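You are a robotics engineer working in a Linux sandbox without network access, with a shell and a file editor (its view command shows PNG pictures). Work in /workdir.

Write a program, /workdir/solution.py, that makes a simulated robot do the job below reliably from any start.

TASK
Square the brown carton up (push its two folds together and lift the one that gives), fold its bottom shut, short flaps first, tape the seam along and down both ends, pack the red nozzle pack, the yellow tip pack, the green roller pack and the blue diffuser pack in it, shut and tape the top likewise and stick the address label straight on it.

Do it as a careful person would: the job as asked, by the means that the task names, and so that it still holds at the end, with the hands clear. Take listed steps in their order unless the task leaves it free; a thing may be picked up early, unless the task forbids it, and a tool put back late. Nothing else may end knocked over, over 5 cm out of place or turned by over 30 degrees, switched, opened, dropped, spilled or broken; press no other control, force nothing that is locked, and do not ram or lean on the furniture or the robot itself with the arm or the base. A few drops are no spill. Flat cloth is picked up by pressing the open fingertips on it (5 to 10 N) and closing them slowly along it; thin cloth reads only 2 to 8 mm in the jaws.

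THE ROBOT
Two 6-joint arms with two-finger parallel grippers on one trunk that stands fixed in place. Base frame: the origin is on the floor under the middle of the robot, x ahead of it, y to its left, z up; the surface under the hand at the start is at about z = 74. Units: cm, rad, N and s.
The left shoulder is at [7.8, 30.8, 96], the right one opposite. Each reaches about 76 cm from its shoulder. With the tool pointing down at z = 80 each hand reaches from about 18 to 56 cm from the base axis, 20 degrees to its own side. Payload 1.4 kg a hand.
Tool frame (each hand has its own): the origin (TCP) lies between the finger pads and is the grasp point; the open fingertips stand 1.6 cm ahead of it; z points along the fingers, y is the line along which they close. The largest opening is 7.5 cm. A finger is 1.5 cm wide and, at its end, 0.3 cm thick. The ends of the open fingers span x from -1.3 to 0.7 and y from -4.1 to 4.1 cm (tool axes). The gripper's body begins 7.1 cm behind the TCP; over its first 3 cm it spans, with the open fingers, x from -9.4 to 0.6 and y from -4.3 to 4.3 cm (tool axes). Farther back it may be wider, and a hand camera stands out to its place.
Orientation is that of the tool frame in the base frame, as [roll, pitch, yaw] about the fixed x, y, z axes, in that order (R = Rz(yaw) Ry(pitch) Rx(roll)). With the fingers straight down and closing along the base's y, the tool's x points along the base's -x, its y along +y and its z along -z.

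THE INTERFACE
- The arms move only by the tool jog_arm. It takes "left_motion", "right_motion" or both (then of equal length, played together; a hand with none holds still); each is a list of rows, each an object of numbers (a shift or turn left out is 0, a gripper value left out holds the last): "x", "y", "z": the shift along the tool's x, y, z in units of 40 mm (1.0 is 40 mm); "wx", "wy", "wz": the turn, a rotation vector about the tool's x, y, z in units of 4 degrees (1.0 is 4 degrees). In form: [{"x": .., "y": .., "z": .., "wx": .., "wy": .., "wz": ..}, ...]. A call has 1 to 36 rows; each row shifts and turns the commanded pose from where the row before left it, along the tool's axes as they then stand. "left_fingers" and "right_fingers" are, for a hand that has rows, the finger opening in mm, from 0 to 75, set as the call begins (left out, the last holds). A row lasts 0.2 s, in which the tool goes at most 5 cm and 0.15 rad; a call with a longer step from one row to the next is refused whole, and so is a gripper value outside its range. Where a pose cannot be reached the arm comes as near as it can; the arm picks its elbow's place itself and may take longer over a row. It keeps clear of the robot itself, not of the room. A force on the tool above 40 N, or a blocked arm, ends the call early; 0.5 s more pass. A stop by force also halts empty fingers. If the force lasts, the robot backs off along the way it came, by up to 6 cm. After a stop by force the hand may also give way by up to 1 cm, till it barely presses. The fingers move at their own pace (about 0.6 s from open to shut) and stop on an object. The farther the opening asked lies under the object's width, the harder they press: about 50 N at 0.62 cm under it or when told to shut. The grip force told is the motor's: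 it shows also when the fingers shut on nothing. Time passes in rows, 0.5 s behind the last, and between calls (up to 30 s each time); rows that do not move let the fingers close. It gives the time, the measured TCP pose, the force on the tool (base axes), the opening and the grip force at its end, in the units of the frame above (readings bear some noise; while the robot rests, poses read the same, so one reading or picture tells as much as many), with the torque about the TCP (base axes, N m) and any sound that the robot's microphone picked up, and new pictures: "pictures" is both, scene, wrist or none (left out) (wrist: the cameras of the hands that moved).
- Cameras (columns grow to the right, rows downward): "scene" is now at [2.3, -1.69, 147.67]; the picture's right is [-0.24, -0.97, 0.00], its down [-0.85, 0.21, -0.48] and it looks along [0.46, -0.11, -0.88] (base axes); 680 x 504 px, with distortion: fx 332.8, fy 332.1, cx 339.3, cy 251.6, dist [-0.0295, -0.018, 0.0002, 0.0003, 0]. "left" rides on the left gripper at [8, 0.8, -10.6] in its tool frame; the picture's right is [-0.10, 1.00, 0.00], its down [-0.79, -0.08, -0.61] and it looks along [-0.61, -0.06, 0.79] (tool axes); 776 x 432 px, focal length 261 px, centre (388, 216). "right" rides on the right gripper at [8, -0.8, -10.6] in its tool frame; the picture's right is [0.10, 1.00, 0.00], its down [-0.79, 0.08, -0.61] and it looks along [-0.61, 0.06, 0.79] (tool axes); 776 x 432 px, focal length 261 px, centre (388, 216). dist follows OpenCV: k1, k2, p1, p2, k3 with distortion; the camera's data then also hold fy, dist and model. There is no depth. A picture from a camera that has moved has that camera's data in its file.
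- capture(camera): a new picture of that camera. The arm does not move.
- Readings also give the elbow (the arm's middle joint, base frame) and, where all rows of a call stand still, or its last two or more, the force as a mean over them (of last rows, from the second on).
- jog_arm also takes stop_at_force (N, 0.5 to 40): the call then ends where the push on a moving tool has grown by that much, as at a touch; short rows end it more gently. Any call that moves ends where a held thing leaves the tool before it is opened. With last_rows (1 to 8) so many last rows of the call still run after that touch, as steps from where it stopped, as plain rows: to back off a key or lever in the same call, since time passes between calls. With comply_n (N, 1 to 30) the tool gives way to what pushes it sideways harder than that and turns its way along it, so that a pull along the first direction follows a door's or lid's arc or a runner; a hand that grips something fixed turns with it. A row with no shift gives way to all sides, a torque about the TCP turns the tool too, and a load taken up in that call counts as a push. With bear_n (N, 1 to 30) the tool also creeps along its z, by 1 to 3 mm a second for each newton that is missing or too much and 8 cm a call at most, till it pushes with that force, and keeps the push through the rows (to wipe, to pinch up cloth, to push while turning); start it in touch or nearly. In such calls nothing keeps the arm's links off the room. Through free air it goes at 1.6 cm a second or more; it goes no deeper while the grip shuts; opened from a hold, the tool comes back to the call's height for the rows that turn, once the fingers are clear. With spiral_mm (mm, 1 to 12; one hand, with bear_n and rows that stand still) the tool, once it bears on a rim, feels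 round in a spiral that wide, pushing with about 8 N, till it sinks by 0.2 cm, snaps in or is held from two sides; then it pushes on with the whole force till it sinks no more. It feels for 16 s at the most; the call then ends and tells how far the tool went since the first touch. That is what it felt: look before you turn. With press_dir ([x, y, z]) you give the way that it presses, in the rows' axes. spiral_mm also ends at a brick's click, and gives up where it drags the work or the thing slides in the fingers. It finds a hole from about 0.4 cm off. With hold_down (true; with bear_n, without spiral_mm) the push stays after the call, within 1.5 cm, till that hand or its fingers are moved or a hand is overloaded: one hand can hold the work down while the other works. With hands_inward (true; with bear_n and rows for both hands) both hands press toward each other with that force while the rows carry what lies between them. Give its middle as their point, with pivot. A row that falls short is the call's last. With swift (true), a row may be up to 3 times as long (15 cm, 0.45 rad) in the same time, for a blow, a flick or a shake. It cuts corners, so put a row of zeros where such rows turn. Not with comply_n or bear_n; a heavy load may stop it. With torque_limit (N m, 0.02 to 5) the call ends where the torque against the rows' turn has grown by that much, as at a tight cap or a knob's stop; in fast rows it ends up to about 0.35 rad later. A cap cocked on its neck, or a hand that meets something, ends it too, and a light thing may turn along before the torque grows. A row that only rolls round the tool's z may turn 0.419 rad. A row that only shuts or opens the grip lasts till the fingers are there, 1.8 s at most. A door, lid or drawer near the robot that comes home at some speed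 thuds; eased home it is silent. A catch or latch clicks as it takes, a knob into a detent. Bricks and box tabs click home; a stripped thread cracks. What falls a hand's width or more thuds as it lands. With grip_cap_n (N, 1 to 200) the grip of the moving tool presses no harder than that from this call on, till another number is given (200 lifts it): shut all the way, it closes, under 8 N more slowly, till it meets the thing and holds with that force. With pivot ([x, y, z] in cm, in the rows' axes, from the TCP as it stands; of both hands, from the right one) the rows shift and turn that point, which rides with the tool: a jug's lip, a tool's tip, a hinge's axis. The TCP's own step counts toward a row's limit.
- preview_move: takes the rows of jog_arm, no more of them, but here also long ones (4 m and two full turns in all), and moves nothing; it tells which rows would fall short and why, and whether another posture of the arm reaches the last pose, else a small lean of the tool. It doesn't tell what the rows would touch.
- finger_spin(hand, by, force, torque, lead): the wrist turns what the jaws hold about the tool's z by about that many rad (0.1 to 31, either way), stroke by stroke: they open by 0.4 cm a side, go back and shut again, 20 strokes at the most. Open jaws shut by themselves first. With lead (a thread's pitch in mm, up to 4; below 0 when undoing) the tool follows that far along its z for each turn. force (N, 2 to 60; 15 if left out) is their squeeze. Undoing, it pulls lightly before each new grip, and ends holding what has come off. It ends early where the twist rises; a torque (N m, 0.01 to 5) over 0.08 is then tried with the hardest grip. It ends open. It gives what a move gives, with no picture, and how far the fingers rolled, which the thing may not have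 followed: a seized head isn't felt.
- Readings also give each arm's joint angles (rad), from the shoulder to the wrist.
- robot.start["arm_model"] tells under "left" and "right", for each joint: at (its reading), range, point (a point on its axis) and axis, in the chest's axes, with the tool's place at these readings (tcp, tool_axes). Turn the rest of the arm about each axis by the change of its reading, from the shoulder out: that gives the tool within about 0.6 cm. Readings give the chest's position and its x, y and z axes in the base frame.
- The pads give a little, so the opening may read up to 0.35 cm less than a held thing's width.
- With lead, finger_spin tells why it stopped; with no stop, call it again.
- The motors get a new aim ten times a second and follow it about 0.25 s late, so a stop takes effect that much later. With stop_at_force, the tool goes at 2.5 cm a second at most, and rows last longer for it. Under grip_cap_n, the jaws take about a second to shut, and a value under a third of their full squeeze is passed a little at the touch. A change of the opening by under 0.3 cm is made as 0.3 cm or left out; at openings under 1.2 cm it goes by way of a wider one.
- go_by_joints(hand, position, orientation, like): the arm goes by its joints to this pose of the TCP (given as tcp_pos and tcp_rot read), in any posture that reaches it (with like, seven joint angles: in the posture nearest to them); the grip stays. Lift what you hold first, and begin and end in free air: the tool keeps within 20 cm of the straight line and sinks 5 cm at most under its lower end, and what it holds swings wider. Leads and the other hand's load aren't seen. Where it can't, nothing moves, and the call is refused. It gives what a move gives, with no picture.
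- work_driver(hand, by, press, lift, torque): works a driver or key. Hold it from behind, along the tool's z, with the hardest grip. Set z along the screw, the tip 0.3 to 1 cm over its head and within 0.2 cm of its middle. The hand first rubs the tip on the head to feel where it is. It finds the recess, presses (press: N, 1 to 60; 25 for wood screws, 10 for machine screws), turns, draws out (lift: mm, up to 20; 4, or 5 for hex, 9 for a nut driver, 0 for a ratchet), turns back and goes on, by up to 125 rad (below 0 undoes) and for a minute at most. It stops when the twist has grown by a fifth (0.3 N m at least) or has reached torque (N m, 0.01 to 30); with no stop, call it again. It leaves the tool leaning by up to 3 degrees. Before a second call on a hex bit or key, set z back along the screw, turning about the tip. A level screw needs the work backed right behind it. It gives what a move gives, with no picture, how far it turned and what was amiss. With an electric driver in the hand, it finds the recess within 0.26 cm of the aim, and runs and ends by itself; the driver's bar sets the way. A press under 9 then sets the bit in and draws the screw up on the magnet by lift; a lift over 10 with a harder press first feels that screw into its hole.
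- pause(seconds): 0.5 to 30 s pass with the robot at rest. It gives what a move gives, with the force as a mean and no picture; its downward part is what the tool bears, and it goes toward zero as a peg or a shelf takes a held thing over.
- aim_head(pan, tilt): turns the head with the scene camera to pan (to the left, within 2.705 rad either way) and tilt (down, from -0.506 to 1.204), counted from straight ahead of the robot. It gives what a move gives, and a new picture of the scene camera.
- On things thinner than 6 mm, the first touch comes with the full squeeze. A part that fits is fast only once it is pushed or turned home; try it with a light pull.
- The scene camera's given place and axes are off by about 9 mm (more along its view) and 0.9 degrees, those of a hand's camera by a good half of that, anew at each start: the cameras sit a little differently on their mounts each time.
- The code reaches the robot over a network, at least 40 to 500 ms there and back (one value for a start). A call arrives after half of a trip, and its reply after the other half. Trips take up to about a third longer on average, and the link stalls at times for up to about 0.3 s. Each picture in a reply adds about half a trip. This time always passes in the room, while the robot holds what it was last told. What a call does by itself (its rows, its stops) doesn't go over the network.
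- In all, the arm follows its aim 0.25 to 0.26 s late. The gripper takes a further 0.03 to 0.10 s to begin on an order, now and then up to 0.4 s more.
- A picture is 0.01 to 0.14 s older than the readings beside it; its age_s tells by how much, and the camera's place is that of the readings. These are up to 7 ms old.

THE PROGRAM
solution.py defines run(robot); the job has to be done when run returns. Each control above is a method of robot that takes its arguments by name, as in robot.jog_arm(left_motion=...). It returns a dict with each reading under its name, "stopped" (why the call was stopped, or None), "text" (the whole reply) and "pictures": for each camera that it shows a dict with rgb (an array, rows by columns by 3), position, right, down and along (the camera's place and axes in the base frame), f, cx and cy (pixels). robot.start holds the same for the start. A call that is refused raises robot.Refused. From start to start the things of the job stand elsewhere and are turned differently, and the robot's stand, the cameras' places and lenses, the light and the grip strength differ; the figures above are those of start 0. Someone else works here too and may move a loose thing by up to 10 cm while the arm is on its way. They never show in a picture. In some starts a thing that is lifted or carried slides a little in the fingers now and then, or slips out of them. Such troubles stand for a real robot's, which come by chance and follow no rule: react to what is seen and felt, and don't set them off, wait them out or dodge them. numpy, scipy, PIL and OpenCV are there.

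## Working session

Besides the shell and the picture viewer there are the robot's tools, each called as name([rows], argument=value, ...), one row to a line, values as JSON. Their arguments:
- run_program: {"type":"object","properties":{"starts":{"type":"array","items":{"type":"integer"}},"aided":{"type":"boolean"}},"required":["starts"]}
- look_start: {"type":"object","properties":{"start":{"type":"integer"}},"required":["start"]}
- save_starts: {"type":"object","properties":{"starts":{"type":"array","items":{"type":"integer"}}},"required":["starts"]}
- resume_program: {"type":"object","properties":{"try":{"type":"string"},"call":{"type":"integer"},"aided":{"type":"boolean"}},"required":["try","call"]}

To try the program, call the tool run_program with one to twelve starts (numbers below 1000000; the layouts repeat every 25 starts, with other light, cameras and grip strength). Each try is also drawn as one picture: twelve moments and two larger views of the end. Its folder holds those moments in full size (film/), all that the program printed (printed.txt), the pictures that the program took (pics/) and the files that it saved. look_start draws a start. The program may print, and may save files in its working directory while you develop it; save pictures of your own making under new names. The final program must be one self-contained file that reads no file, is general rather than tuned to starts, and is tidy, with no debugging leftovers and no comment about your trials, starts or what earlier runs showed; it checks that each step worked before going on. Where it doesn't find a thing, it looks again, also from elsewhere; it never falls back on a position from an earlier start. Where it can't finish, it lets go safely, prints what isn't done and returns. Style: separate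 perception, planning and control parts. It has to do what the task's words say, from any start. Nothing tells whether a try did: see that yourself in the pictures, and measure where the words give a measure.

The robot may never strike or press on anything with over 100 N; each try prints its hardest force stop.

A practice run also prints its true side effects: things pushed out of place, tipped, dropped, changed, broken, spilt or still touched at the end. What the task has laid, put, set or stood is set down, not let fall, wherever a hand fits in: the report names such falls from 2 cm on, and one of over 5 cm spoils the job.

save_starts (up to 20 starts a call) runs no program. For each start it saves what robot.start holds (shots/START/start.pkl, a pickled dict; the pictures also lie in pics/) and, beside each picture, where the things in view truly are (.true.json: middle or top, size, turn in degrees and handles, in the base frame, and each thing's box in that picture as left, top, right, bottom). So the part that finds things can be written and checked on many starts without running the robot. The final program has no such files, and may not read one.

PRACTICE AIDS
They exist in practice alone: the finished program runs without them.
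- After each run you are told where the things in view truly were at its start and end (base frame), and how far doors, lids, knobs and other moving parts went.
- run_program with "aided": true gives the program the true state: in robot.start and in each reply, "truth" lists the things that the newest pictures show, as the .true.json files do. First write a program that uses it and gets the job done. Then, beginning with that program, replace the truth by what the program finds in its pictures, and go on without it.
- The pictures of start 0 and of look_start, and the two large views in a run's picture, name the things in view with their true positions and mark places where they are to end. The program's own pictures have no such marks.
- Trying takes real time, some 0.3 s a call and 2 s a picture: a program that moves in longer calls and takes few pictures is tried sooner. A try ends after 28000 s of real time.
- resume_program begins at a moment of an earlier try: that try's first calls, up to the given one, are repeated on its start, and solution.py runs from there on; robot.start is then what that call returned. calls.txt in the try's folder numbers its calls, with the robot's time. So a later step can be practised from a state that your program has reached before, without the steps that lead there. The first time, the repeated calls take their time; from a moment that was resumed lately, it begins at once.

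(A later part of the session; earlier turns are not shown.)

run_program(starts=[5,0,1,2], aided=true)

```text
start 5: the program ran to its end; ended at 331 s after 213 calls; force stops 0; side effects: none; picture: runs/074_start5/film.png
truly, at the start (base frame, cm): brown carton middle [43.0, -13.4, 74.2], turned -96.0 degrees; red nozzle pack middle [39.0, 21.1, 75.5], turned -96.0 degrees; brown carton inside top [38.5, -13.0, 81.8], turned -96.0 degrees; yellow tip pack middle [34.0, 10.4, 75.4], turned -117.0 degrees; green roller pack middle [51.1, 8.7, 75.6], turned 92.0 degrees; blue diffuser pack middle [47.7, 25.8, 75.5], turned -115.0 degrees; address label middle [67.2, 13.6, 81.5], turned -99.0 degrees; brown carton left bottom flap middle [34.9, -9.1, 74.8], turned to 0.0 degrees (shut 90.0, open 0.0); brown carton front bottom flap middle [34.1, -12.5, 74.2], turned to 0.0 degrees (shut 90.0, open 0.0); brown carton left wall middle [43.3, -9.9, 74.8], turned to 2.0 degrees (shut 90.0, open 0.0); brown carton back bottom flap middle [32.7, -27.5, 75.1], turned to 0.0 degrees (shut 90.0, open 0.0); brown carton back wall middle [41.5, -28.3, 75.1], turned to 178.0 degrees (shut 90.0, open 0.0); brown carton left top flap middle [51.8, -10.7, 74.8], turned to 0.0 degrees (shut 90.0, open 0.0); brown carton front top flap middle [51.8, -14.3, 74.2], turned to 0.0 degrees (shut 90.0, open 0.0); brown carton back top flap middle [50.4, -29.2, 75.1], turned to 0.0 degrees (shut 90.0, open 0.0); red tape gun middle [56.8, -42.5, 76.9], turned 15.0 degrees
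truly, at the end (base frame, cm): brown carton middle [34.5, -4.2, 86.6], turned -90.0 degrees; red nozzle pack middle [32.0, 24.3, 75.5], turned -95.0 degrees; brown carton inside top [42.1, -4.2, 91.1], turned -90.0 degrees; yellow tip pack middle [40.3, 37.7, 75.4], turned 141.0 degrees; green roller pack middle [50.5, 42.6, 75.6], turned 141.0 degrees; blue diffuser pack middle [47.8, 29.0, 75.5], turned -112.0 degrees; address label middle [67.2, 13.6, 81.5], turned -99.0 degrees; brown carton left wall middle [42.2, 7.4, 86.6], turned to 93.1 degrees (shut 90.0, open 0.0); brown carton right wall middle [42.1, -15.0, 86.6], turned to 93.1 degrees (shut 90.0, open 0.0); brown carton left bottom flap middle [42.2, 7.4, 95.1], turned to 0.0 degrees (shut 90.0, open 0.0); brown carton right bottom flap middle [42.1, -15.0, 95.1], turned to 0.0 degrees (shut 90.0, open 0.0); brown carton right top flap middle [42.1, -15.0, 78.2], turned to -0.0 degrees (shut 90.0, open 0.0); brown carton left top flap middle [42.2, 7.4, 78.2], turned to 0.0 degrees (shut 90.0, open 0.0); brown carton back wall middle [49.8, -3.5, 86.6], turned to 86.9 degrees (shut 90.0, open 0.0); brown carton back bottom flap middle [49.8, -3.5, 95.5], turned to 0.0 degrees (shut 90.0, open 0.0); brown carton back top flap middle [49.7, -3.5, 77.8], turned to 1.9 degrees (shut 90.0, open 0.0)
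truly, parts that move: brown carton left bottom flap turns from 90 (shut) to 0 (open) degrees: 0 at the start, 0 to 0 on the way, 0 at the end; brown carton front bottom flap turns from 90 (shut) to 0 (open) degrees: 0 at the start, 0 to 0.1 on the way, 0.1 at the end; brown carton left wall turns from 90 (shut) to 0 (open) degrees: 2 at the start, 2 to 134.8 on the way, 93.1 at the end; brown carton back bottom flap turns from 90 (shut) to 0 (open) degrees: 0 at the start, 0 to 0 on the way, 0 at the end; brown carton back wall turns from 90 (shut) to 0 (open) degrees: 178 at the start, 45.2 to 178 on the way, 86.9 at the end; brown carton left top flap turns from 90 (shut) to 0 (open) degrees: 0 at the start, 0 to 0 on the way, 0 at the end; brown carton front top flap turns from 90 (shut) to 0 (open) degrees: 0 at the start, 0 to 0 on the way, 0 at the end; brown carton back top flap turns from 90 (shut) to 0 (open) degrees: 0 at the start, 0 to 2.4 on the way, 1.9 at the end
HALTED before folding its bottom shut | 331 s, 213 calls, 68 pics | ['the carton stays flat @ square_up < attempt', 'the carton stays flat @ square_up < attempt', 'the carton stays flat @ square_up < attempt']

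start 0: the program ran to its end; ended at 170 s after 61 calls; force stops 0; side effects: none; picture: runs/074_start0/film.png
truly, at the start (base frame, cm): brown carton middle [43.6, -23.1, 74.2], turned -72.0 degrees; red nozzle pack middle [43.4, -3.7, 75.5], turned 99.0 degrees; brown carton inside top [39.4, -24.6, 81.8], turned -72.0 degrees; yellow tip pack middle [39.0, 8.3, 75.4], turned -92.0 degrees; green roller pack middle [61.9, 4.9, 75.6], turned 133.0 degrees; blue diffuser pack middle [54.4, 15.4, 75.5], turned 33.0 degrees; address label middle [73.7, -6.7, 81.5], turned -87.0 degrees; brown carton left bottom flap middle [34.4, -22.5, 74.8], turned to 0.0 degrees (shut 90.0, open 0.0); brown carton front bottom flap middle [35.2, -25.9, 74.2], turned to 0.0 degrees (shut 90.0, open 0.0); brown carton left wall middle [42.5, -19.8, 74.8], turned to 2.0 degrees (shut 90.0, open 0.0); brown carton back bottom flap middle [39.9, -40.2, 75.1], turned to 0.0 degrees (shut 90.0, open 0.0); brown carton left top flap middle [50.6, -17.1, 74.8], turned to 0.0 degrees (shut 90.0, open 0.0); brown carton front top flap middle [52.0, -20.4, 74.2], turned to 0.0 degrees (shut 90.0, open 0.0); brown carton back wall middle [48.3, -37.4, 75.1], turned to 178.0 degrees (shut 90.0, open 0.0); brown carton back top flap middle [56.7, -34.6, 75.1], turned to 0.0 degrees (shut 90.0, open 0.0)
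truly, at the end (base frame, cm): brown carton middle [35.6, -3.8, 86.6], turned -85.0 degrees; red nozzle pack middle [53.8, 27.5, 75.5], turned -179.0 degrees; brown carton inside top [43.2, -3.2, 91.1], turned -85.0 degrees; yellow tip pack middle [41.6, 30.0, 75.4], turned 2.0 degrees; green roller pack middle [61.9, 4.9, 75.6], turned 133.0 degrees; blue diffuser pack middle [54.4, 15.4, 75.5], turned 33.0 degrees; address label middle [73.7, -6.7, 81.5], turned -87.0 degrees; brown carton right wall middle [44.1, -15.4, 86.6], turned to 82.4 degrees (shut 90.0, open 0.0); brown carton left wall middle [42.4, 6.9, 86.6], turned to 82.4 degrees (shut 90.0, open 0.0); brown carton right bottom flap middle [44.1, -15.4, 95.1], turned to -0.0 degrees (shut 90.0, open 0.0); brown carton left bottom flap middle [42.4, 6.9, 95.1], turned to -0.0 degrees (shut 90.0, open 0.0); brown carton left top flap middle [42.4, 6.9, 78.2], turned to -0.0 degrees (shut 90.0, open 0.0); brown carton right top flap middle [44.1, -15.4, 78.2], turned to -0.0 degrees (shut 90.0, open 0.0); brown carton back wall middle [50.9, -4.6, 86.6], turned to 97.6 degrees (shut 90.0, open 0.0); brown carton back bottom flap middle [50.9, -4.6, 95.5], turned to 0.0 degrees (shut 90.0, open 0.0); brown carton front bottom flap middle [35.6, -3.8, 95.5], turned to 0.1 degrees (shut 90.0, open 0.0)
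truly, parts that move: brown carton left bottom flap turns from 90 (shut) to 0 (open) degrees: 0 at the start, 0 to 0 on the way, -0 at the end; brown carton front bottom flap turns from 90 (shut) to 0 (open) degrees: 0 at the start, 0 to 0.1 on the way, 0.1 at the end; brown carton left wall turns from 90 (shut) to 0 (open) degrees: 2 at the start, 2 to 133.7 on the way, 82.4 at the end; brown carton back bottom flap turns from 90 (shut) to 0 (open) degrees: 0 at the start, 0 to 0 on the way, 0 at the end; brown carton left top flap turns from 90 (shut) to 0 (open) degrees: 0 at the start, 0 to 0 on the way, -0 at the end; brown carton front top flap turns from 90 (shut) to 0 (open) degrees: 0 at the start, 0 to 0.1 on the way, 0 at the end; brown carton back wall turns from 90 (shut) to 0 (open) degrees: 178 at the start, 46.3 to 178 on the way, 97.6 at the end; brown carton back top flap turns from 90 (shut) to 0 (open) degrees: 0 at the start, 0 to 0.8 on the way, 0.7 at the end
HALTED before folding its bottom shut | 170 s, 61 calls, 21 pics | ['the yellow pack has moved @ see_pack_below < take_pack']

start 1: the program ran to its end; ended at 367 s after 265 calls; force stops 0; side effects: none; picture: runs/074_start1/film.png
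truly, at the start (base frame, cm): brown carton middle [51.5, -12.5, 74.2], turned -90.0 degrees; red nozzle pack middle [38.6, 6.5, 75.5], turned 79.0 degrees; brown carton inside top [47.0, -12.5, 81.8], turned -90.0 degrees; yellow tip pack middle [55.0, 19.5, 75.4], turned 113.0 degrees; green roller pack middle [53.9, 2.6, 75.6], turned 44.0 degrees; blue diffuser pack middle [39.2, 27.7, 75.5], turned 110.0 degrees; address label middle [69.0, 13.0, 81.5], turned -90.0 degrees; brown carton left bottom flap middle [43.0, -9.0, 74.8], turned to 0.0 degrees (shut 90.0, open 0.0); brown carton front bottom flap middle [42.6, -12.5, 74.2], turned to 0.0 degrees (shut 90.0, open 0.0); brown carton back bottom flap middle [42.6, -27.5, 75.1], turned to 0.0 degrees (shut 90.0, open 0.0); brown carton left wall middle [51.5, -9.0, 74.8], turned to 2.0 degrees (shut 90.0, open 0.0); brown carton back wall middle [51.5, -27.5, 75.1], turned to 178.0 degrees (shut 90.0, open 0.0); brown carton left top flap middle [60.0, -9.0, 74.8], turned to 0.0 degrees (shut 90.0, open 0.0); brown carton front top flap middle [60.4, -12.5, 74.2], turned to 0.0 degrees (shut 90.0, open 0.0); brown carton back top flap middle [60.4, -27.5, 75.1], turned to 0.0 degrees (shut 90.0, open 0.0); label feeder middle [71.6, 13.0, 77.7], turned -90.0 degrees
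truly, at the end (base frame, cm): red nozzle pack middle [48.2, 37.8, 75.5], turned 95.0 degrees; brown carton inside top [41.8, -10.7, 81.8], turned -91.0 degrees; yellow tip pack middle [55.0, 19.5, 75.4], turned 113.0 degrees; green roller pack middle [37.6, 37.1, 75.6], turned 5.0 degrees; blue diffuser pack middle [39.2, 27.7, 75.5], turned 110.0 degrees; address label middle [69.0, 13.0, 81.5], turned -90.0 degrees; brown carton right bottom flap middle [37.5, -29.1, 74.4], turned to -0.0 degrees (shut 90.0, open 0.0); brown carton back bottom flap middle [37.1, -25.6, 75.1], turned to 0.0 degrees (shut 90.0, open 0.0); brown carton right wall middle [46.0, -29.2, 74.4], turned to 2.0 degrees (shut 90.0, open 0.0); red tape gun middle [53.9, -53.6, 76.9], turned 10.0 degrees; brown carton back wall middle [46.0, -25.7, 75.1], turned to 178.0 degrees (shut 90.0, open 0.0)
truly, parts that move: brown carton left bottom flap turns from 90 (shut) to 0 (open) degrees: 0 at the start, 0 to 0 on the way, 0 at the end; brown carton front bottom flap turns from 90 (shut) to 0 (open) degrees: 0 at the start, 0 to 0.1 on the way, 0.1 at the end; brown carton back bottom flap turns from 90 (shut) to 0 (open) degrees: 0 at the start, 0 to 0 on the way, 0 at the end; brown carton left wall turns from 90 (shut) to 0 (open) degrees: 2 at the start, 2 to 2 on the way, 2 at the end; brown carton back wall turns from 90 (shut) to 0 (open) degrees: 178 at the start, 178 to 178 on the way, 178 at the end; brown carton left top flap turns from 90 (shut) to 0 (open) degrees: 0 at the start, 0 to 0 on the way, 0 at the end; brown carton front top flap turns from 90 (shut) to 0 (open) degrees: 0 at the start, 0 to 0.1 on the way, 0.1 at the end; brown carton back top flap turns from 90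 (shut) to 0 (open) degrees: 0 at the start, 0 to 0 on the way, 0 at the end
FAILED squaring the carton up: the carton stays flat | 367 s, 265 calls, 87 pics | ['the red pack has moved @ see_pack_below < take_pack', 'the carton stays flat @ square_up < attempt', 'the carton stays flat @ square_up < attempt', 'the carton stays flat @ square_up < attempt', 'the carton stays flat @ square_up < attempt', 'the carton stays flat @ square_up < attempt']

start 2: the program ran to its end; ended at 136 s after 54 calls; force stops 0; side effects: none; picture: runs/074_start2/film.png
truly, at the start (base frame, cm): brown carton middle [45.6, -16.2, 74.2], turned -69.0 degrees; red nozzle pack middle [37.4, 7.6, 75.5], turned -107.0 degrees; brown carton inside top [41.5, -17.8, 81.8], turned -69.0 degrees; yellow tip pack middle [46.6, 3.6, 75.4], turned 39.0 degrees; green roller pack middle [45.5, 16.4, 75.6], turned -167.0 degrees; blue diffuser pack middle [56.9, 10.3, 75.5], turned -8.0 degrees; address label middle [67.9, 3.1, 81.5], turned -77.0 degrees; brown carton left bottom flap middle [36.4, -16.0, 74.8], turned to 0.0 degrees (shut 90.0, open 0.0); brown carton front bottom flap middle [37.4, -19.4, 74.2], turned to 0.0 degrees (shut 90.0, open 0.0); brown carton left wall middle [44.3, -12.9, 74.8], turned to 2.0 degrees (shut 90.0, open 0.0); brown carton back bottom flap middle [42.8, -33.4, 75.1], turned to 0.0 degrees (shut 90.0, open 0.0); brown carton back wall middle [51.1, -30.1, 75.1], turned to 178.0 degrees (shut 90.0, open 0.0); brown carton left top flap middle [52.3, -9.8, 74.8], turned to 0.0 degrees (shut 90.0, open 0.0); brown carton front top flap middle [53.9, -13.0, 74.2], turned to 0.0 degrees (shut 90.0, open 0.0); brown carton back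 top flap middle [59.4, -26.9, 75.1], turned to 0.0 degrees (shut 90.0, open 0.0)
truly, at the end (base frame, cm): brown carton middle [42.7, -1.5, 89.5], turned -93.0 degrees; red nozzle pack middle [41.5, 37.2, 75.5], turned 2.0 degrees; brown carton inside top [47.1, -1.8, 81.9], turned -93.0 degrees; yellow tip pack middle [40.1, 27.7, 75.4], turned 0.0 degrees; green roller pack middle [45.6, 18.2, 75.6], turned 178.0 degrees; blue diffuser pack middle [56.9, 10.6, 75.5], turned -11.0 degrees; address label middle [67.9, 3.1, 81.5], turned -77.0 degrees; brown carton left wall middle [43.3, 9.4, 81.8], turned to 88.3 degrees (shut 90.0, open 0.0); brown carton right wall middle [42.0, -12.9, 81.9], turned to 88.3 degrees (shut 90.0, open 0.0); brown carton left bottom flap middle [51.8, 8.9, 81.8], turned to 0.5 degrees (shut 90.0, open 0.0); brown carton right bottom flap middle [50.5, -13.3, 81.9], turned to 1.3 degrees (shut 90.0, open 0.0); brown carton left top flap middle [34.8, 9.9, 81.8], turned to -0.0 degrees (shut 90.0, open 0.0); brown carton right top flap middle [33.5, -12.4, 81.9], turned to -0.0 degrees (shut 90.0, open 0.0); brown carton front bottom flap middle [51.5, -2.0, 89.5], turned to 0.1 degrees (shut 90.0, open 0.0); brown carton front top flap middle [33.8, -1.0, 89.5], turned to 0.1 degrees (shut 90.0, open 0.0); brown carton back top flap middle [33.8, -1.4, 74.2], turned to 1.0 degrees (shut 90.0, open 0.0)
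truly, parts that move: brown carton left bottom flap turns from 90 (shut) to 0 (open) degrees: 0 at the start, 0 to 0.5 on the way, 0.5 at the end; brown carton front bottom flap turns from 90 (shut) to 0 (open) degrees: 0 at the start, 0 to 0.1 on the way, 0.1 at the end; brown carton left wall turns from 90 (shut) to 0 (open) degrees: 2 at the start, 2 to 132.2 on the way, 88.3 at the end; brown carton back bottom flap turns from 90 (shut) to 0 (open) degrees: 0 at the start, 0 to 0 on the way, -0 at the end; brown carton back wall turns from 90 (shut) to 0 (open) degrees: 178 at the start, 47.8 to 178 on the way, 91.7 at the end; brown carton left top flap turns from 90 (shut) to 0 (open) degrees: 0 at the start, 0 to 0 on the way, -0 at the end; brown carton front top flap turns from 90 (shut) to 0 (open) degrees: 0 at the start, 0 to 0.1 on the way, 0.1 at the end; brown carton back top flap turns from 90 (shut) to 0 (open) degrees: 0 at the start, 0 to 1 on the way, 1 at the end
HALTED before folding its bottom shut | 135 s, 54 calls, 17 pics | []
```

```bash
cd /workdir; cut -c1-210 runs/074_start2/trace.txt | sed -n '1,200p' | grep -v "^#.*travel<park"
```

```text
=== STEP 0 finding the things at call 0
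#2 6 picture<calibrate<look_round PIC
#3 8 picture<calibrate<look_round PIC
#4 10 picture<calibrate<look_round PIC
#5 11 picture<calibrate<look_round PIC
#6 12 picture<calibrate<look_round PIC
#7 12 picture<scene<look_round PIC
#8 12 picture<scene<find<see_things PIC
    find_gun  [ 60.9 -53.9   7.4] misfit 0.03 seen 0.96
    find_label  [68.1  3.  12.6] misfit 0.01 seen 0.98
#9 12 picture<scene<find<see_things PIC
    find_pack red [37.6  7.6 73.1] misfit 0.00 seen 0.94
    find_pack yellow [46.9  3.5 38. ] misfit 0.01 seen 0.90
    find_pack green [45.7 16.3 12.5] misfit 0.03 seen 0.88
    find_pack blue [ 57.1  10.2 173.1] misfit 0.02 seen 0.87
#10 12 picture<scene<find<look_round PIC
    find_flat_carton  [ 45.8 -16.3  21.8] misfit 0.01 seen 0.97
    table 28.19999885559082 44.59999084472656 leaflet [array([ 90.6, -27.3,  87.5])] mount [ 4.2 -1.6  0.5 -1.8 -4.6  8.3]
=== STEP 1 squaring the carton up at call 10
#11 21 move<travel<take_pack<clear_away L[37.5 7.8 81.6] F[0 1 0] g0.0 | th=2 | lT=0 | fT=0 | label feeder=[70.4 3.7 77.7],-77,t0 | bT=0
#12 22 move<settle<take_pack<clear_away L[37.7 7.5 81.4] F[3 -2 -1] g7.5
#13 22 hand<see_pack_below<take_pack<clear_away PIC
    find_pack_below red [37.8  6.2 69.4] misfit 0.04 seen 0.99
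#14 24 move<take_pack<clear_away<square_up L[37.9 5.9 76.4] F[0 0 1] g7.5
#15 27 move<grip<take_pack<clear_away L[37.8 6. 76.3] F[0 0 1] g5.5
#16 28 move<take_pack<clear_away<square_up L[37.5 6.2 80.3] F[0 0 -2] g5.5 | red=[37.5 7.7 79.4],-107,t2
#17 33 move<travel<put_pack<clear_away L[40.4 37.4 80.9] F[-1 0 -2] g5.5 | red=[40.3 36.8 79.8],2,t5
#18 35 move<put_pack<clear_away<square_up L[41.5 37.6 76.7] F[-1 0 2] g5.5 | red=[41.5 37.2 75.7],3,t2
#19 36 move<grip<let_go<put_pack L[41.5 37.6 76.7] F[0 1 0] g7.4
#20 38 move<put_pack<clear_away<square_up L[41.4 37.6 81.6] F[0 0 -1] g7.4
#21 41 move<travel<take_pack<clear_away L[46.8 3.6 81.3] F[-5 4 2] g0.0
#22 42 move<settle<take_pack<clear_away L[46.9 3.5 81.4] F[-1 1 0] g7.5
#23 42 hand<see_pack_below<take_pack<clear_away PIC
    find_pack_below yellow [47.   2.7 38.7] misfit 0.10 seen 1.00
#24 44 move<take_pack<clear_away<square_up L[47.2 2.6 76.9] F[1 -1 1] g7.5
#25 47 move<grip<take_pack<clear_away L[47.1 2.6 76.6] F[1 -1 1] g4.2
#26 48 move<take_pack<clear_away<square_up L[46.8 3. 80.5] F[-4 3 -2] g4.2 | yellow=[46.2 3.8 79.2],39,t2
#27 51 move<travel<put_pack<clear_away L[40.5 27.4 81. ] F[5 -2 -2] g4.2 | yellow=[39.4 27.5 79.9],0,t5
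#28 53 move<put_pack<clear_away<square_up L[41.2 27.6 76.5] F[-1 0 4] g4.2 | yellow=[40.1 27.7 75.5],0,t3
#29 55 move<grip<let_go<put_pack L[41.3 27.6 76.5] F[-2 0 1] g6.2 | yellow=[40.1 27.7 75.4],0,t0
#30 56 move<put_pack<clear_away<square_up L[41.4 27.5 81.7] F[0 1 -2] g6.2
#31 60 move<travel<approach<square_up L[43.6 -11.2 80.1] F[0 0 0] g0.0 R[52.2 -33.9 80.2] F[-1 1 1] g0.0 | gun=[60.8 -54. 76.9],8,t0
#32 60 picture<scene<find<see_carton PIC
    find_carton  [ 45.8 -16.2  21.7] misfit 0.01 seen 0.87
#33 63 move<drag<square_up L[42.7 -10.6 77.2] F[-6 6 13] g0.0 R[51.1 -33.9 76.4] F[-5 1 11] g0.0 | C=[46.1 -16.5 74.2],-67,t0
#34 66 move<drag<square_up L[42.6 -5.8 77.1] F[2 -4 6] g0.0 R[41.5 -30.3 76.3] F[4 -1 4] g0.0 | C=[43.5 -12.7 74.2],-85,t0
#35 68 move<drag<square_up L[42.4 -5.8 80.7] F[0 0 -1] g0.0 R[41.2 -30.4 80.1] F[0 0 -3] g0.0
#36 68 picture<scene<find<see_carton PIC
    find_carton  [ 43.6 -12.7   5.2] misfit 0.01 seen 0.88
#37 74 move<travel<approach<open_out L[41.4 0.8 78.1] F[0 1 0] g0.0 R[45.5 -42.2 78.2] F[-4 4 2] g0.0
#38 74 move<settle<approach<open_out L[41.5 1. 78. ] F[-2 1 0] g0.0 R[45.5 -42.2 78. ] F[0 1 1] g0.6
#39 74 picture<scene<find<see_carton PIC
    find_carton  [ 43.6 -12.7   5.3] misfit 0.01 seen 0.97
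#40 77 move<open_out<square_up L[41.5 0.8 75.9] F[-4 4 9] g0.0 R[45.6 -42.1 76.3] F[-2 -1 6] g0.6
#41 79 move<open_out<square_up L[41.8 -1.1 76.2] F[-2 3 0] g0.0 R[45.4 -39.3 76.3] F[1 -5 2] g0.6 | C=[43.4 -11.6 74.2],-85,t0
#42 83 move<open_out<square_up L[41.7 -1.2 76.1] F[-2 7 7] g0.0 R[45.1 -38.8 79. ] F[4 -13 -1] g0.5 | C=[43.3 -11.5 74.9],-86,t4
#43 86 move<open_out<square_up L[42. -1.1 76.2] F[-2 11 8] g0.0 R[44. -36.7 83.7] F[1 -10 2] g0.6 | C=[43. -11.4 74.2],-88,t0 | th=32
#44 93 move<bend_over<open_out<square_up L[41. 2.8 76. ] F[0 -1 -1] g0.0 R[43.2 -14.2 87.2] F[2 -1 2] g0.6 | C=[42.8 -11.4 74.2],-83,t0 | green=[45.6 17.9 75.6],180,t0 | th=132
#45 113 pause<bend_over<open_out<square_up
#46 117 move<bend_over<open_out<square_up R[44.7 -32.2 92.7] F[-5 4 -1] g0.6 | th=88
#47 117 picture<scene<find<see_carton PIC | rB=-0 | rT=-0
    find_carton  [ 43.  -11.7   6.6  90.5] misfit 0.01 seen 0.98
=== STEP 2 standing it bottom up at call 47
#48 122 move<travel<approach<squeeze_along L[40.3 3.5 81.9] F[1 0 -1] g0.0 R[43.9 -27.1 82.2] F[0 0 1] g0.0
#49 123 move<settle<approach<squeeze_along L[40.5 3.5 82.4] F[0 0 -5] g0.0
#50 123 picture<scene<find<see_carton PIC
    find_carton  [ 43.  -11.7   6.8  90.1] misfit 0.01 seen 0.98
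#51 131 move<squeeze_along<roll_box L[42.3 6.7 91. ] F[-3 7 1] g0.0 R[42. -17. 91.] F[-6 -7 -2] g0.0 | C=[36.6 -5.1 94. ],-95,t129 | th=95
#52 133 move<squeeze_along<roll_box L[43.5 7.6 87.8] F[-8 5 1] g0.0 R[43.2 -15.1 88. ] F[-6 -6 0] g0.0 | C=[42.4 -4.1 91.2],-93,t170 | blue=[56.9 10.6 75.5],-11,t0 | th=111
#53 135 move<squeeze_along<roll_box L[43.2 11.2 87.1] F[-1 -1 0] g0.0 R[43.5 -19.2 87.7] F[-3 1 0] g0.0 | C=[42.7 -1.5 89.5],-93,t180 | th=88
#54 135 picture<scene<find<see_carton PIC
    find_carton  [ 38.5  -1.2  -2.   33.1  29.2 -24.5  -5.7] misfit 0.05 seen 0.93
=== STEP 3 folding its bottom shut at call 54
HALTED before folding its bottom shut
```

View /workdir/runs/074_start2/film.png

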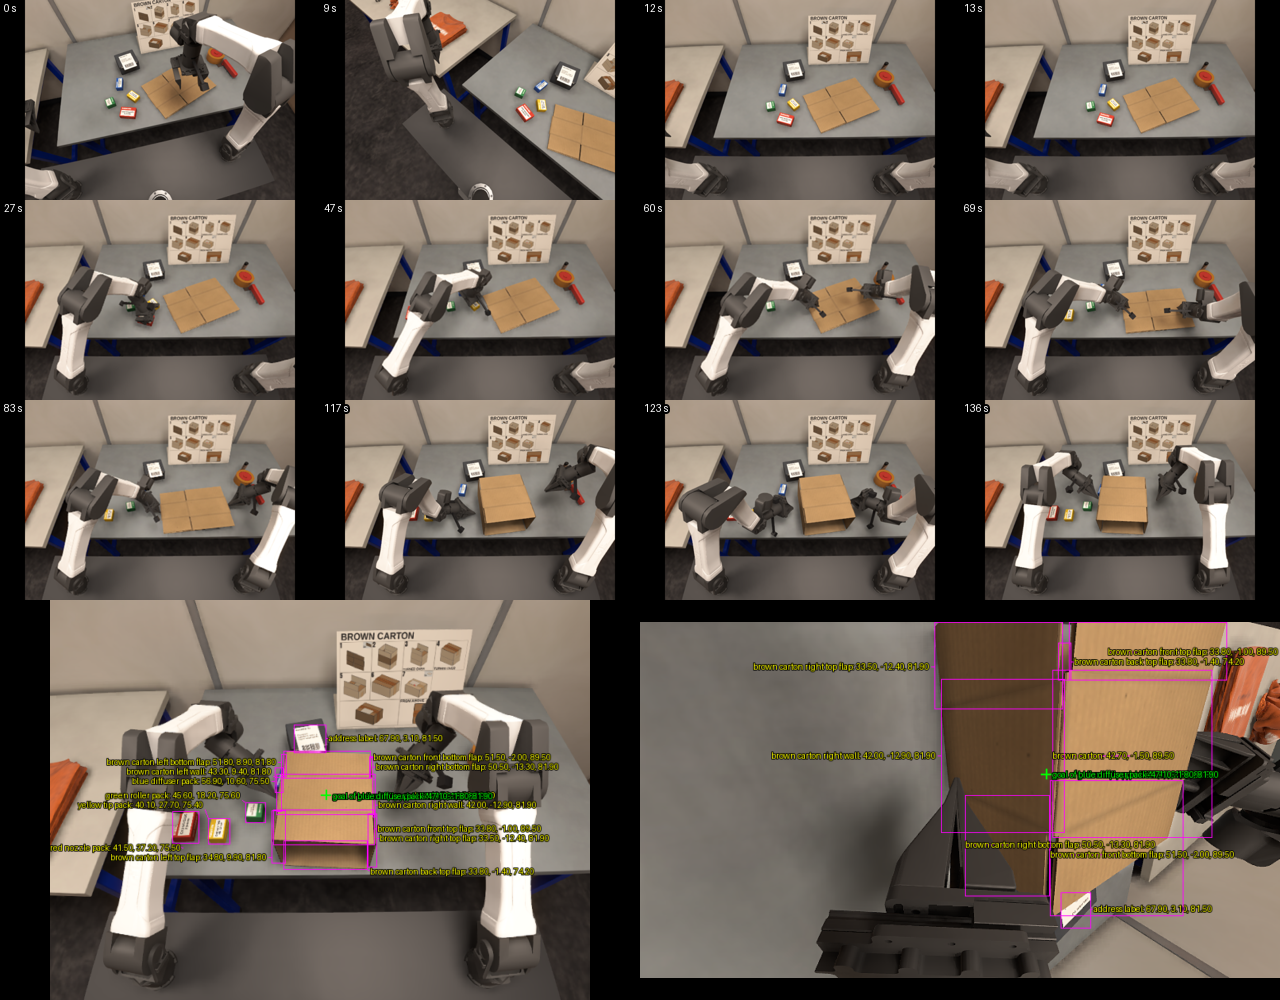

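```bash
cd /workdir; cat > tr.sh <<'E'
#!/bin/bash
# tr.sh run_start from to [width]  : trace lines between call numbers, without pictures/parking
f=$(ls -d /workdir/runs/$1*| head -1)/trace.txt
awk -v a=$2 -v b=$3 '/^#/{n=substr($1,2)+0} n>=a&&n<=b' $f | grep -v "^#[0-9]* [0-9]* \(picture\|hand\)<[a-z_<]* PIC$" | grep -v "travel<park<[^|]*$" | sed -e 's/move<//; s/ misfit / m/; s/ seen / s/' | cut -c1-${4:-200}
E
chmod +x tr.sh; ./tr.sh 074_start1 10 75 170; grep -c "drag<square" runs/074_start5/trace.txt; grep "find_carton" runs/074_start5/trace.txt | head -30 | cut -c17-40 | tr '\n' ' '
```

```text
    find_flat_carton  [ 51.6 -12.7   0.6] m0.01 s0.96
    table 33.0 44.599998474121094 leaflet [array([ 95.8, -25.8,  87.5])] mount [12.2  0.9 -0.5  7.3 -9.9 -2.1]
=== STEP 1 squaring the carton up at call 10
#11 20 travel<take_pack<clear_away L[38.9 6.5 81.4] F[2 -3 -1] g0.0 | red=[44.1 6.7 75.5],78,t0 | lB=0 | fB=0 | th=2 | lT=0 | fT=0 | label feeder=[71.6 13. 77.7],-90,t0 |
#12 21 settle<take_pack<clear_away L[38.7 6.2 81.3] F[4 -2 -1] g7.5
    find_pack_below red [45.3  4.7 73.6] m0.02 s0.99
TROUBLE the red pack has moved @ see_pack_below < take_pack
#14 22 free_hands L[38.8 6.3 81.2] F[-1 1 0] g7.5 R[20. -49.8 98.1] F[-1 -1 -1] g0.0
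    find_gun  [ 54.  -53.7   9.8] m0.02 s0.95
    find_label  [69.2 12.9 -0.1] m0.00 s0.98
    find_pack red [44.3  6.5 77.9] m0.01 s0.89
    find_pack yellow [ 55.1  19.3 113.1] m0.01 s0.91
    find_pack green [ 53.9   2.5 132.4] m0.06 s0.83
    find_pack blue [ 39.2  27.5 110.5] m0.05 s0.85
    find_carton  [ 51.6 -12.7   0.7] m0.01 s0.97
#19 38 travel<take_pack<clear_away L[44.2 6.6 81.4] F[-4 1 0] g0.0
#20 39 settle<take_pack<clear_away L[44.4 6.5 81.5] F[0 0 0] g7.5
    find_pack_below red [45.1  5.4 73.2] m0.02 s0.96
#22 41 take_pack<clear_away<square_up L[45.2 5.4 76.6] F[0 0 0] g7.5
#23 44 grip<take_pack<clear_away L[44.9 5.5 76.3] F[-2 1 1] g5.5 | red=[44.7 6.6 75.5],79,t0
#24 45 take_pack<clear_away<square_up L[44.8 5.7 80.3] F[0 0 -2] g5.5 | red=[44.6 6.7 79.5],79,t1
#25 47 travel<put_pack<clear_away L[48.5 37.5 81.2] F[-5 -2 -1] g5.5 | red=[48.3 37.8 80.7],96,t2
#26 49 put_pack<clear_away<square_up L[48.4 37.6 76. ] F[-1 0 -1] g5.5 | red=[48.2 37.8 75.6],95,t1
#27 51 grip<let_go<put_pack L[48.4 37.5 75.9] F[0 0 0] g7.4
#28 52 put_pack<clear_away<square_up L[48.3 37.5 81.2] F[-2 0 -1] g7.4
#29 61 travel<take_pack<clear_away L[54.2 2.2 81.7] F[-6 6 0] g0.0
#30 62 settle<take_pack<clear_away L[53.7 2.6 81. ] F[-2 1 -1] g7.5
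#31 63 settle<take_pack<clear_away L[54. 2.5 81.6] F[5 -4 -1] g7.5
    find_pack_below green [ 53.9   3.1 129.3] m0.06 s0.99
#33 64 take_pack<clear_away<square_up L[53.9 3. 76.5] F[-4 4 1] g7.5
#34 67 grip<take_pack<clear_away L[53.9 3. 76.4] F[-2 1 0] g4.7 | green=[53.5 3. 75.6],45,t0
#35 68 take_pack<clear_away<square_up L[53.5 3.3 80.3] F[3 -2 -2] g4.7 | green=[53. 3.3 79.3],45,t2
#36 72 travel<put_pack<clear_away L[37.9 37.3 80.9] F[3 -1 -2] g4.7 | green=[36.6 36.8 80.5],6,t4
#37 74 put_pack<clear_away<square_up L[38.8 37.5 76. ] F[-2 0 4] g4.6 | green=[37.5 37.1 75.7],5,t3
#38 75 grip<let_go<put_pack L[39. 37.6 76.2] F[0 -1 2] g6.6 | green=[37.6 37.1 75.6],5,t0
#39 77 put_pack<clear_away<square_up L[39. 37.3 81.5] F[0 0 -3] g6.6
#40 80 travel<approach<square_up L[51.1 -7.2 80.2] F[-3 2 1] g0.0 R[51.3 -31.7 80.8] F[0 0 0] g0.0
#41 81 settle<approach<square_up R[51.2 -31.6 80.1] F[2 0 -1] g0.0
    find_carton  [ 51.6 -12.7   0.7] m0.01 s0.89
#43 84 drag<square_up L[50.2 -6.6 76.6] F[-2 2 11] g0.0 R[49.4 -31.6 75.5] F[-2 0 7] g0.0
#44 87 drag<square_up L[44.2 -4.4 76.4] F[3 -2 7] g0.0 R[42.5 -29.4 75.3] F[2 -2 6] g0.0
#45 89 drag<square_up L[44.1 -4.3 79.9] F[-1 1 -2] g0.0 R[42.7 -29.5 79.2] F[1 0 -3] g0.0
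    find_carton  [ 46.3 -10.8  -0.3] m0.01 s0.88
#47 90 travel<approach<square_up L[46. -5.3 80.3] F[-1 0 1] g0.0 R[45.6 -29.8 80.4] F[-4 0 1] g0.0
    find_carton  [ 46.2 -10.7   0.1] m0.01 s0.89
#49 93 drag<square_up L[45.1 -4.7 76.5] F[-6 5 12] g0.0 R[43.6 -30. 75.5] F[-3 -2 8] g0.0
#50 95 drag<square_up L[44.3 -4.6 76.5] F[3 0 6] g0.0 R[42.4 -29.6 75.3] F[3 -1 5] g0.0
#51 97 drag<square_up L[44.2 -4.6 80.1] F[0 0 -1] g0.0 R[42.4 -29.5 79.3] F[0 -1 -2] g0.0
    find_carton  [ 46.4 -11.1  -0.9] m0.01 s0.88
#53 98 travel<approach<square_up L[46. -5.9 80.4] F[-1 1 1] g0.0 R[45.5 -30. 80.4] F[-1 1 1] g0.0
#54 99 settle<approach<square_up L[46. -5.7 80.1] F[0 0 0] g0.0
    find_carton  [ 46.4 -11.   -1.1] m0.01 s0.88
#56 101 drag<square_up L[45. -4.9 76.5] F[-2 2 11] g0.0 R[43.5 -30.2 75.5] F[-5 0 10] g0.0
#57 103 drag<square_up L[44. -4.6 76.5] F[3 -1 6] g0.0 R[42.4 -29.6 75.3] F[2 0 5] g0.0
#58 105 drag<square_up L[43.9 -4.6 80.2] F[2 0 -2] g0.0 R[42.4 -29.7 79.3] F[2 0 -3] g0.0
    find_carton  [ 46.2 -10.8  -0.9] m0.01 s0.88
#60 106 travel<approach<square_up L[45.7 -5.7 80.4] F[-2 1 0] g0.0 R[45.3 -29.9 80.4] F[-3 0 1] g0.0
#61 107 settle<approach<square_up L[45.7 -5.4 80.1] F[-4 1 1] g0.0
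    find_carton  [ 46.3 -10.9  -1.1] m0.01 s0.89
#63 110 drag<square_up L[44.9 -4.7 76.5] F[-3 3 12] g0.0 R[43.3 -29.9 75.5] F[-2 -1 7] g0.0
#64 111 drag<square_up L[44.2 -4.5 76.5] F[3 -3 6] g0.0 R[42.7 -29.5 75.3] F[3 -2 6] g0.0
#65 113 drag<square_up L[44.2 -4.2 80.2] F[2 -3 -2] g0.0 R[42.7 -29.4 79.3] F[1 0 -1] g0.0
    find_carton  [ 46.5 -11.1   0. ] m0.01 s0.88
#67 114 travel<approach<square_up L[45.9 -5.5 80.1] F[-2 1 1] g0.0 R[45.9 -30. 80.5] F[-2 1 1] g0.0
    find_carton  [ 46.5 -11.2  -0.1] m0.01 s0.89
#69 117 drag<square_up L[45. -4.9 76.5] F[-5 6 13] g0.0 R[43.8 -30.2 75.5] F[-3 -1 7] g0.0
#70 119 drag<square_up L[44.2 -4.6 76.5] F[4 -2 6] g0.0 R[42.7 -29.6 75.3] F[4 -3 4] g0.0
#71 121 drag<square_up L[44. -4.3 80.2] F[4 -2 -2] g0.0 R[42.7 -29.7 79.2] F[0 0 -2] g0.0
    find_carton  [ 46.4 -11.   -0. ] m0.01 s0.88
#73 122 travel<approach<square_up L[45.8 -5.6 80.3] F[0 1 1] g0.0 R[45.6 -30. 80.4] F[0 0 2] g0.0
    find_carton  [ 46.3 -11.1   0. ] m0.01 s0.89
#75 125 drag<square_up L[44.8 -4.7 76.5] F[-3 3 13] g0.0 R[44. -30.2 75.5] F[-2 -2 6] g0.0
66
 [ 42.9 -13.5  -5.1] mis  [40.9 -4.6 -0.8] misfit  [40.8 -4.7 -0.6] misfit  [42.2 -4.3  0.6] misfit  [42.2 -4.3  0.5] misfit  [43.  -4.4  2. ] misfit  [43.  -4.5  1.9] misfit  [43.3 -4.4  1.2] misfit  [43.4 -4.3  0.9] misfit  [43.3 -4.2  0.5] misfit  [43.4 -4.1  0.2] misfit  [43.4 -3.9 -0.1] misfit  [43.5 -4.  -0.4] misfit  [43.5 -3.9 -0.4] misfit  [43.7 -3.7 -0.8] misfit  [43.6 -3.8 -0.3] misfit  [43.8 -3.8 -0.6] misfit  [43.8 -3.9 -0.4] misfit  [43.5 -3.6 -1.6] misfit  [43.5 -3.6 -1.8] misfit  [43.7 -3.8 -2.5] misfit  [43.8 -3.7 -2.7] misfit  [43.8 -3.4 -2.2] misfit  [43.8 -3.4 -2.1] misfit  [43.8 -3.7 -2.7] misfit  [43.9 -3.7 -2.9] misfit  [43.9 -3.6 -3. ] misfit  [43.7 -3.5 -2.3] misfit  [43.8 -3.5 -2.7] misfit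  [43.7 -3.5 -2.7] misfit 
```

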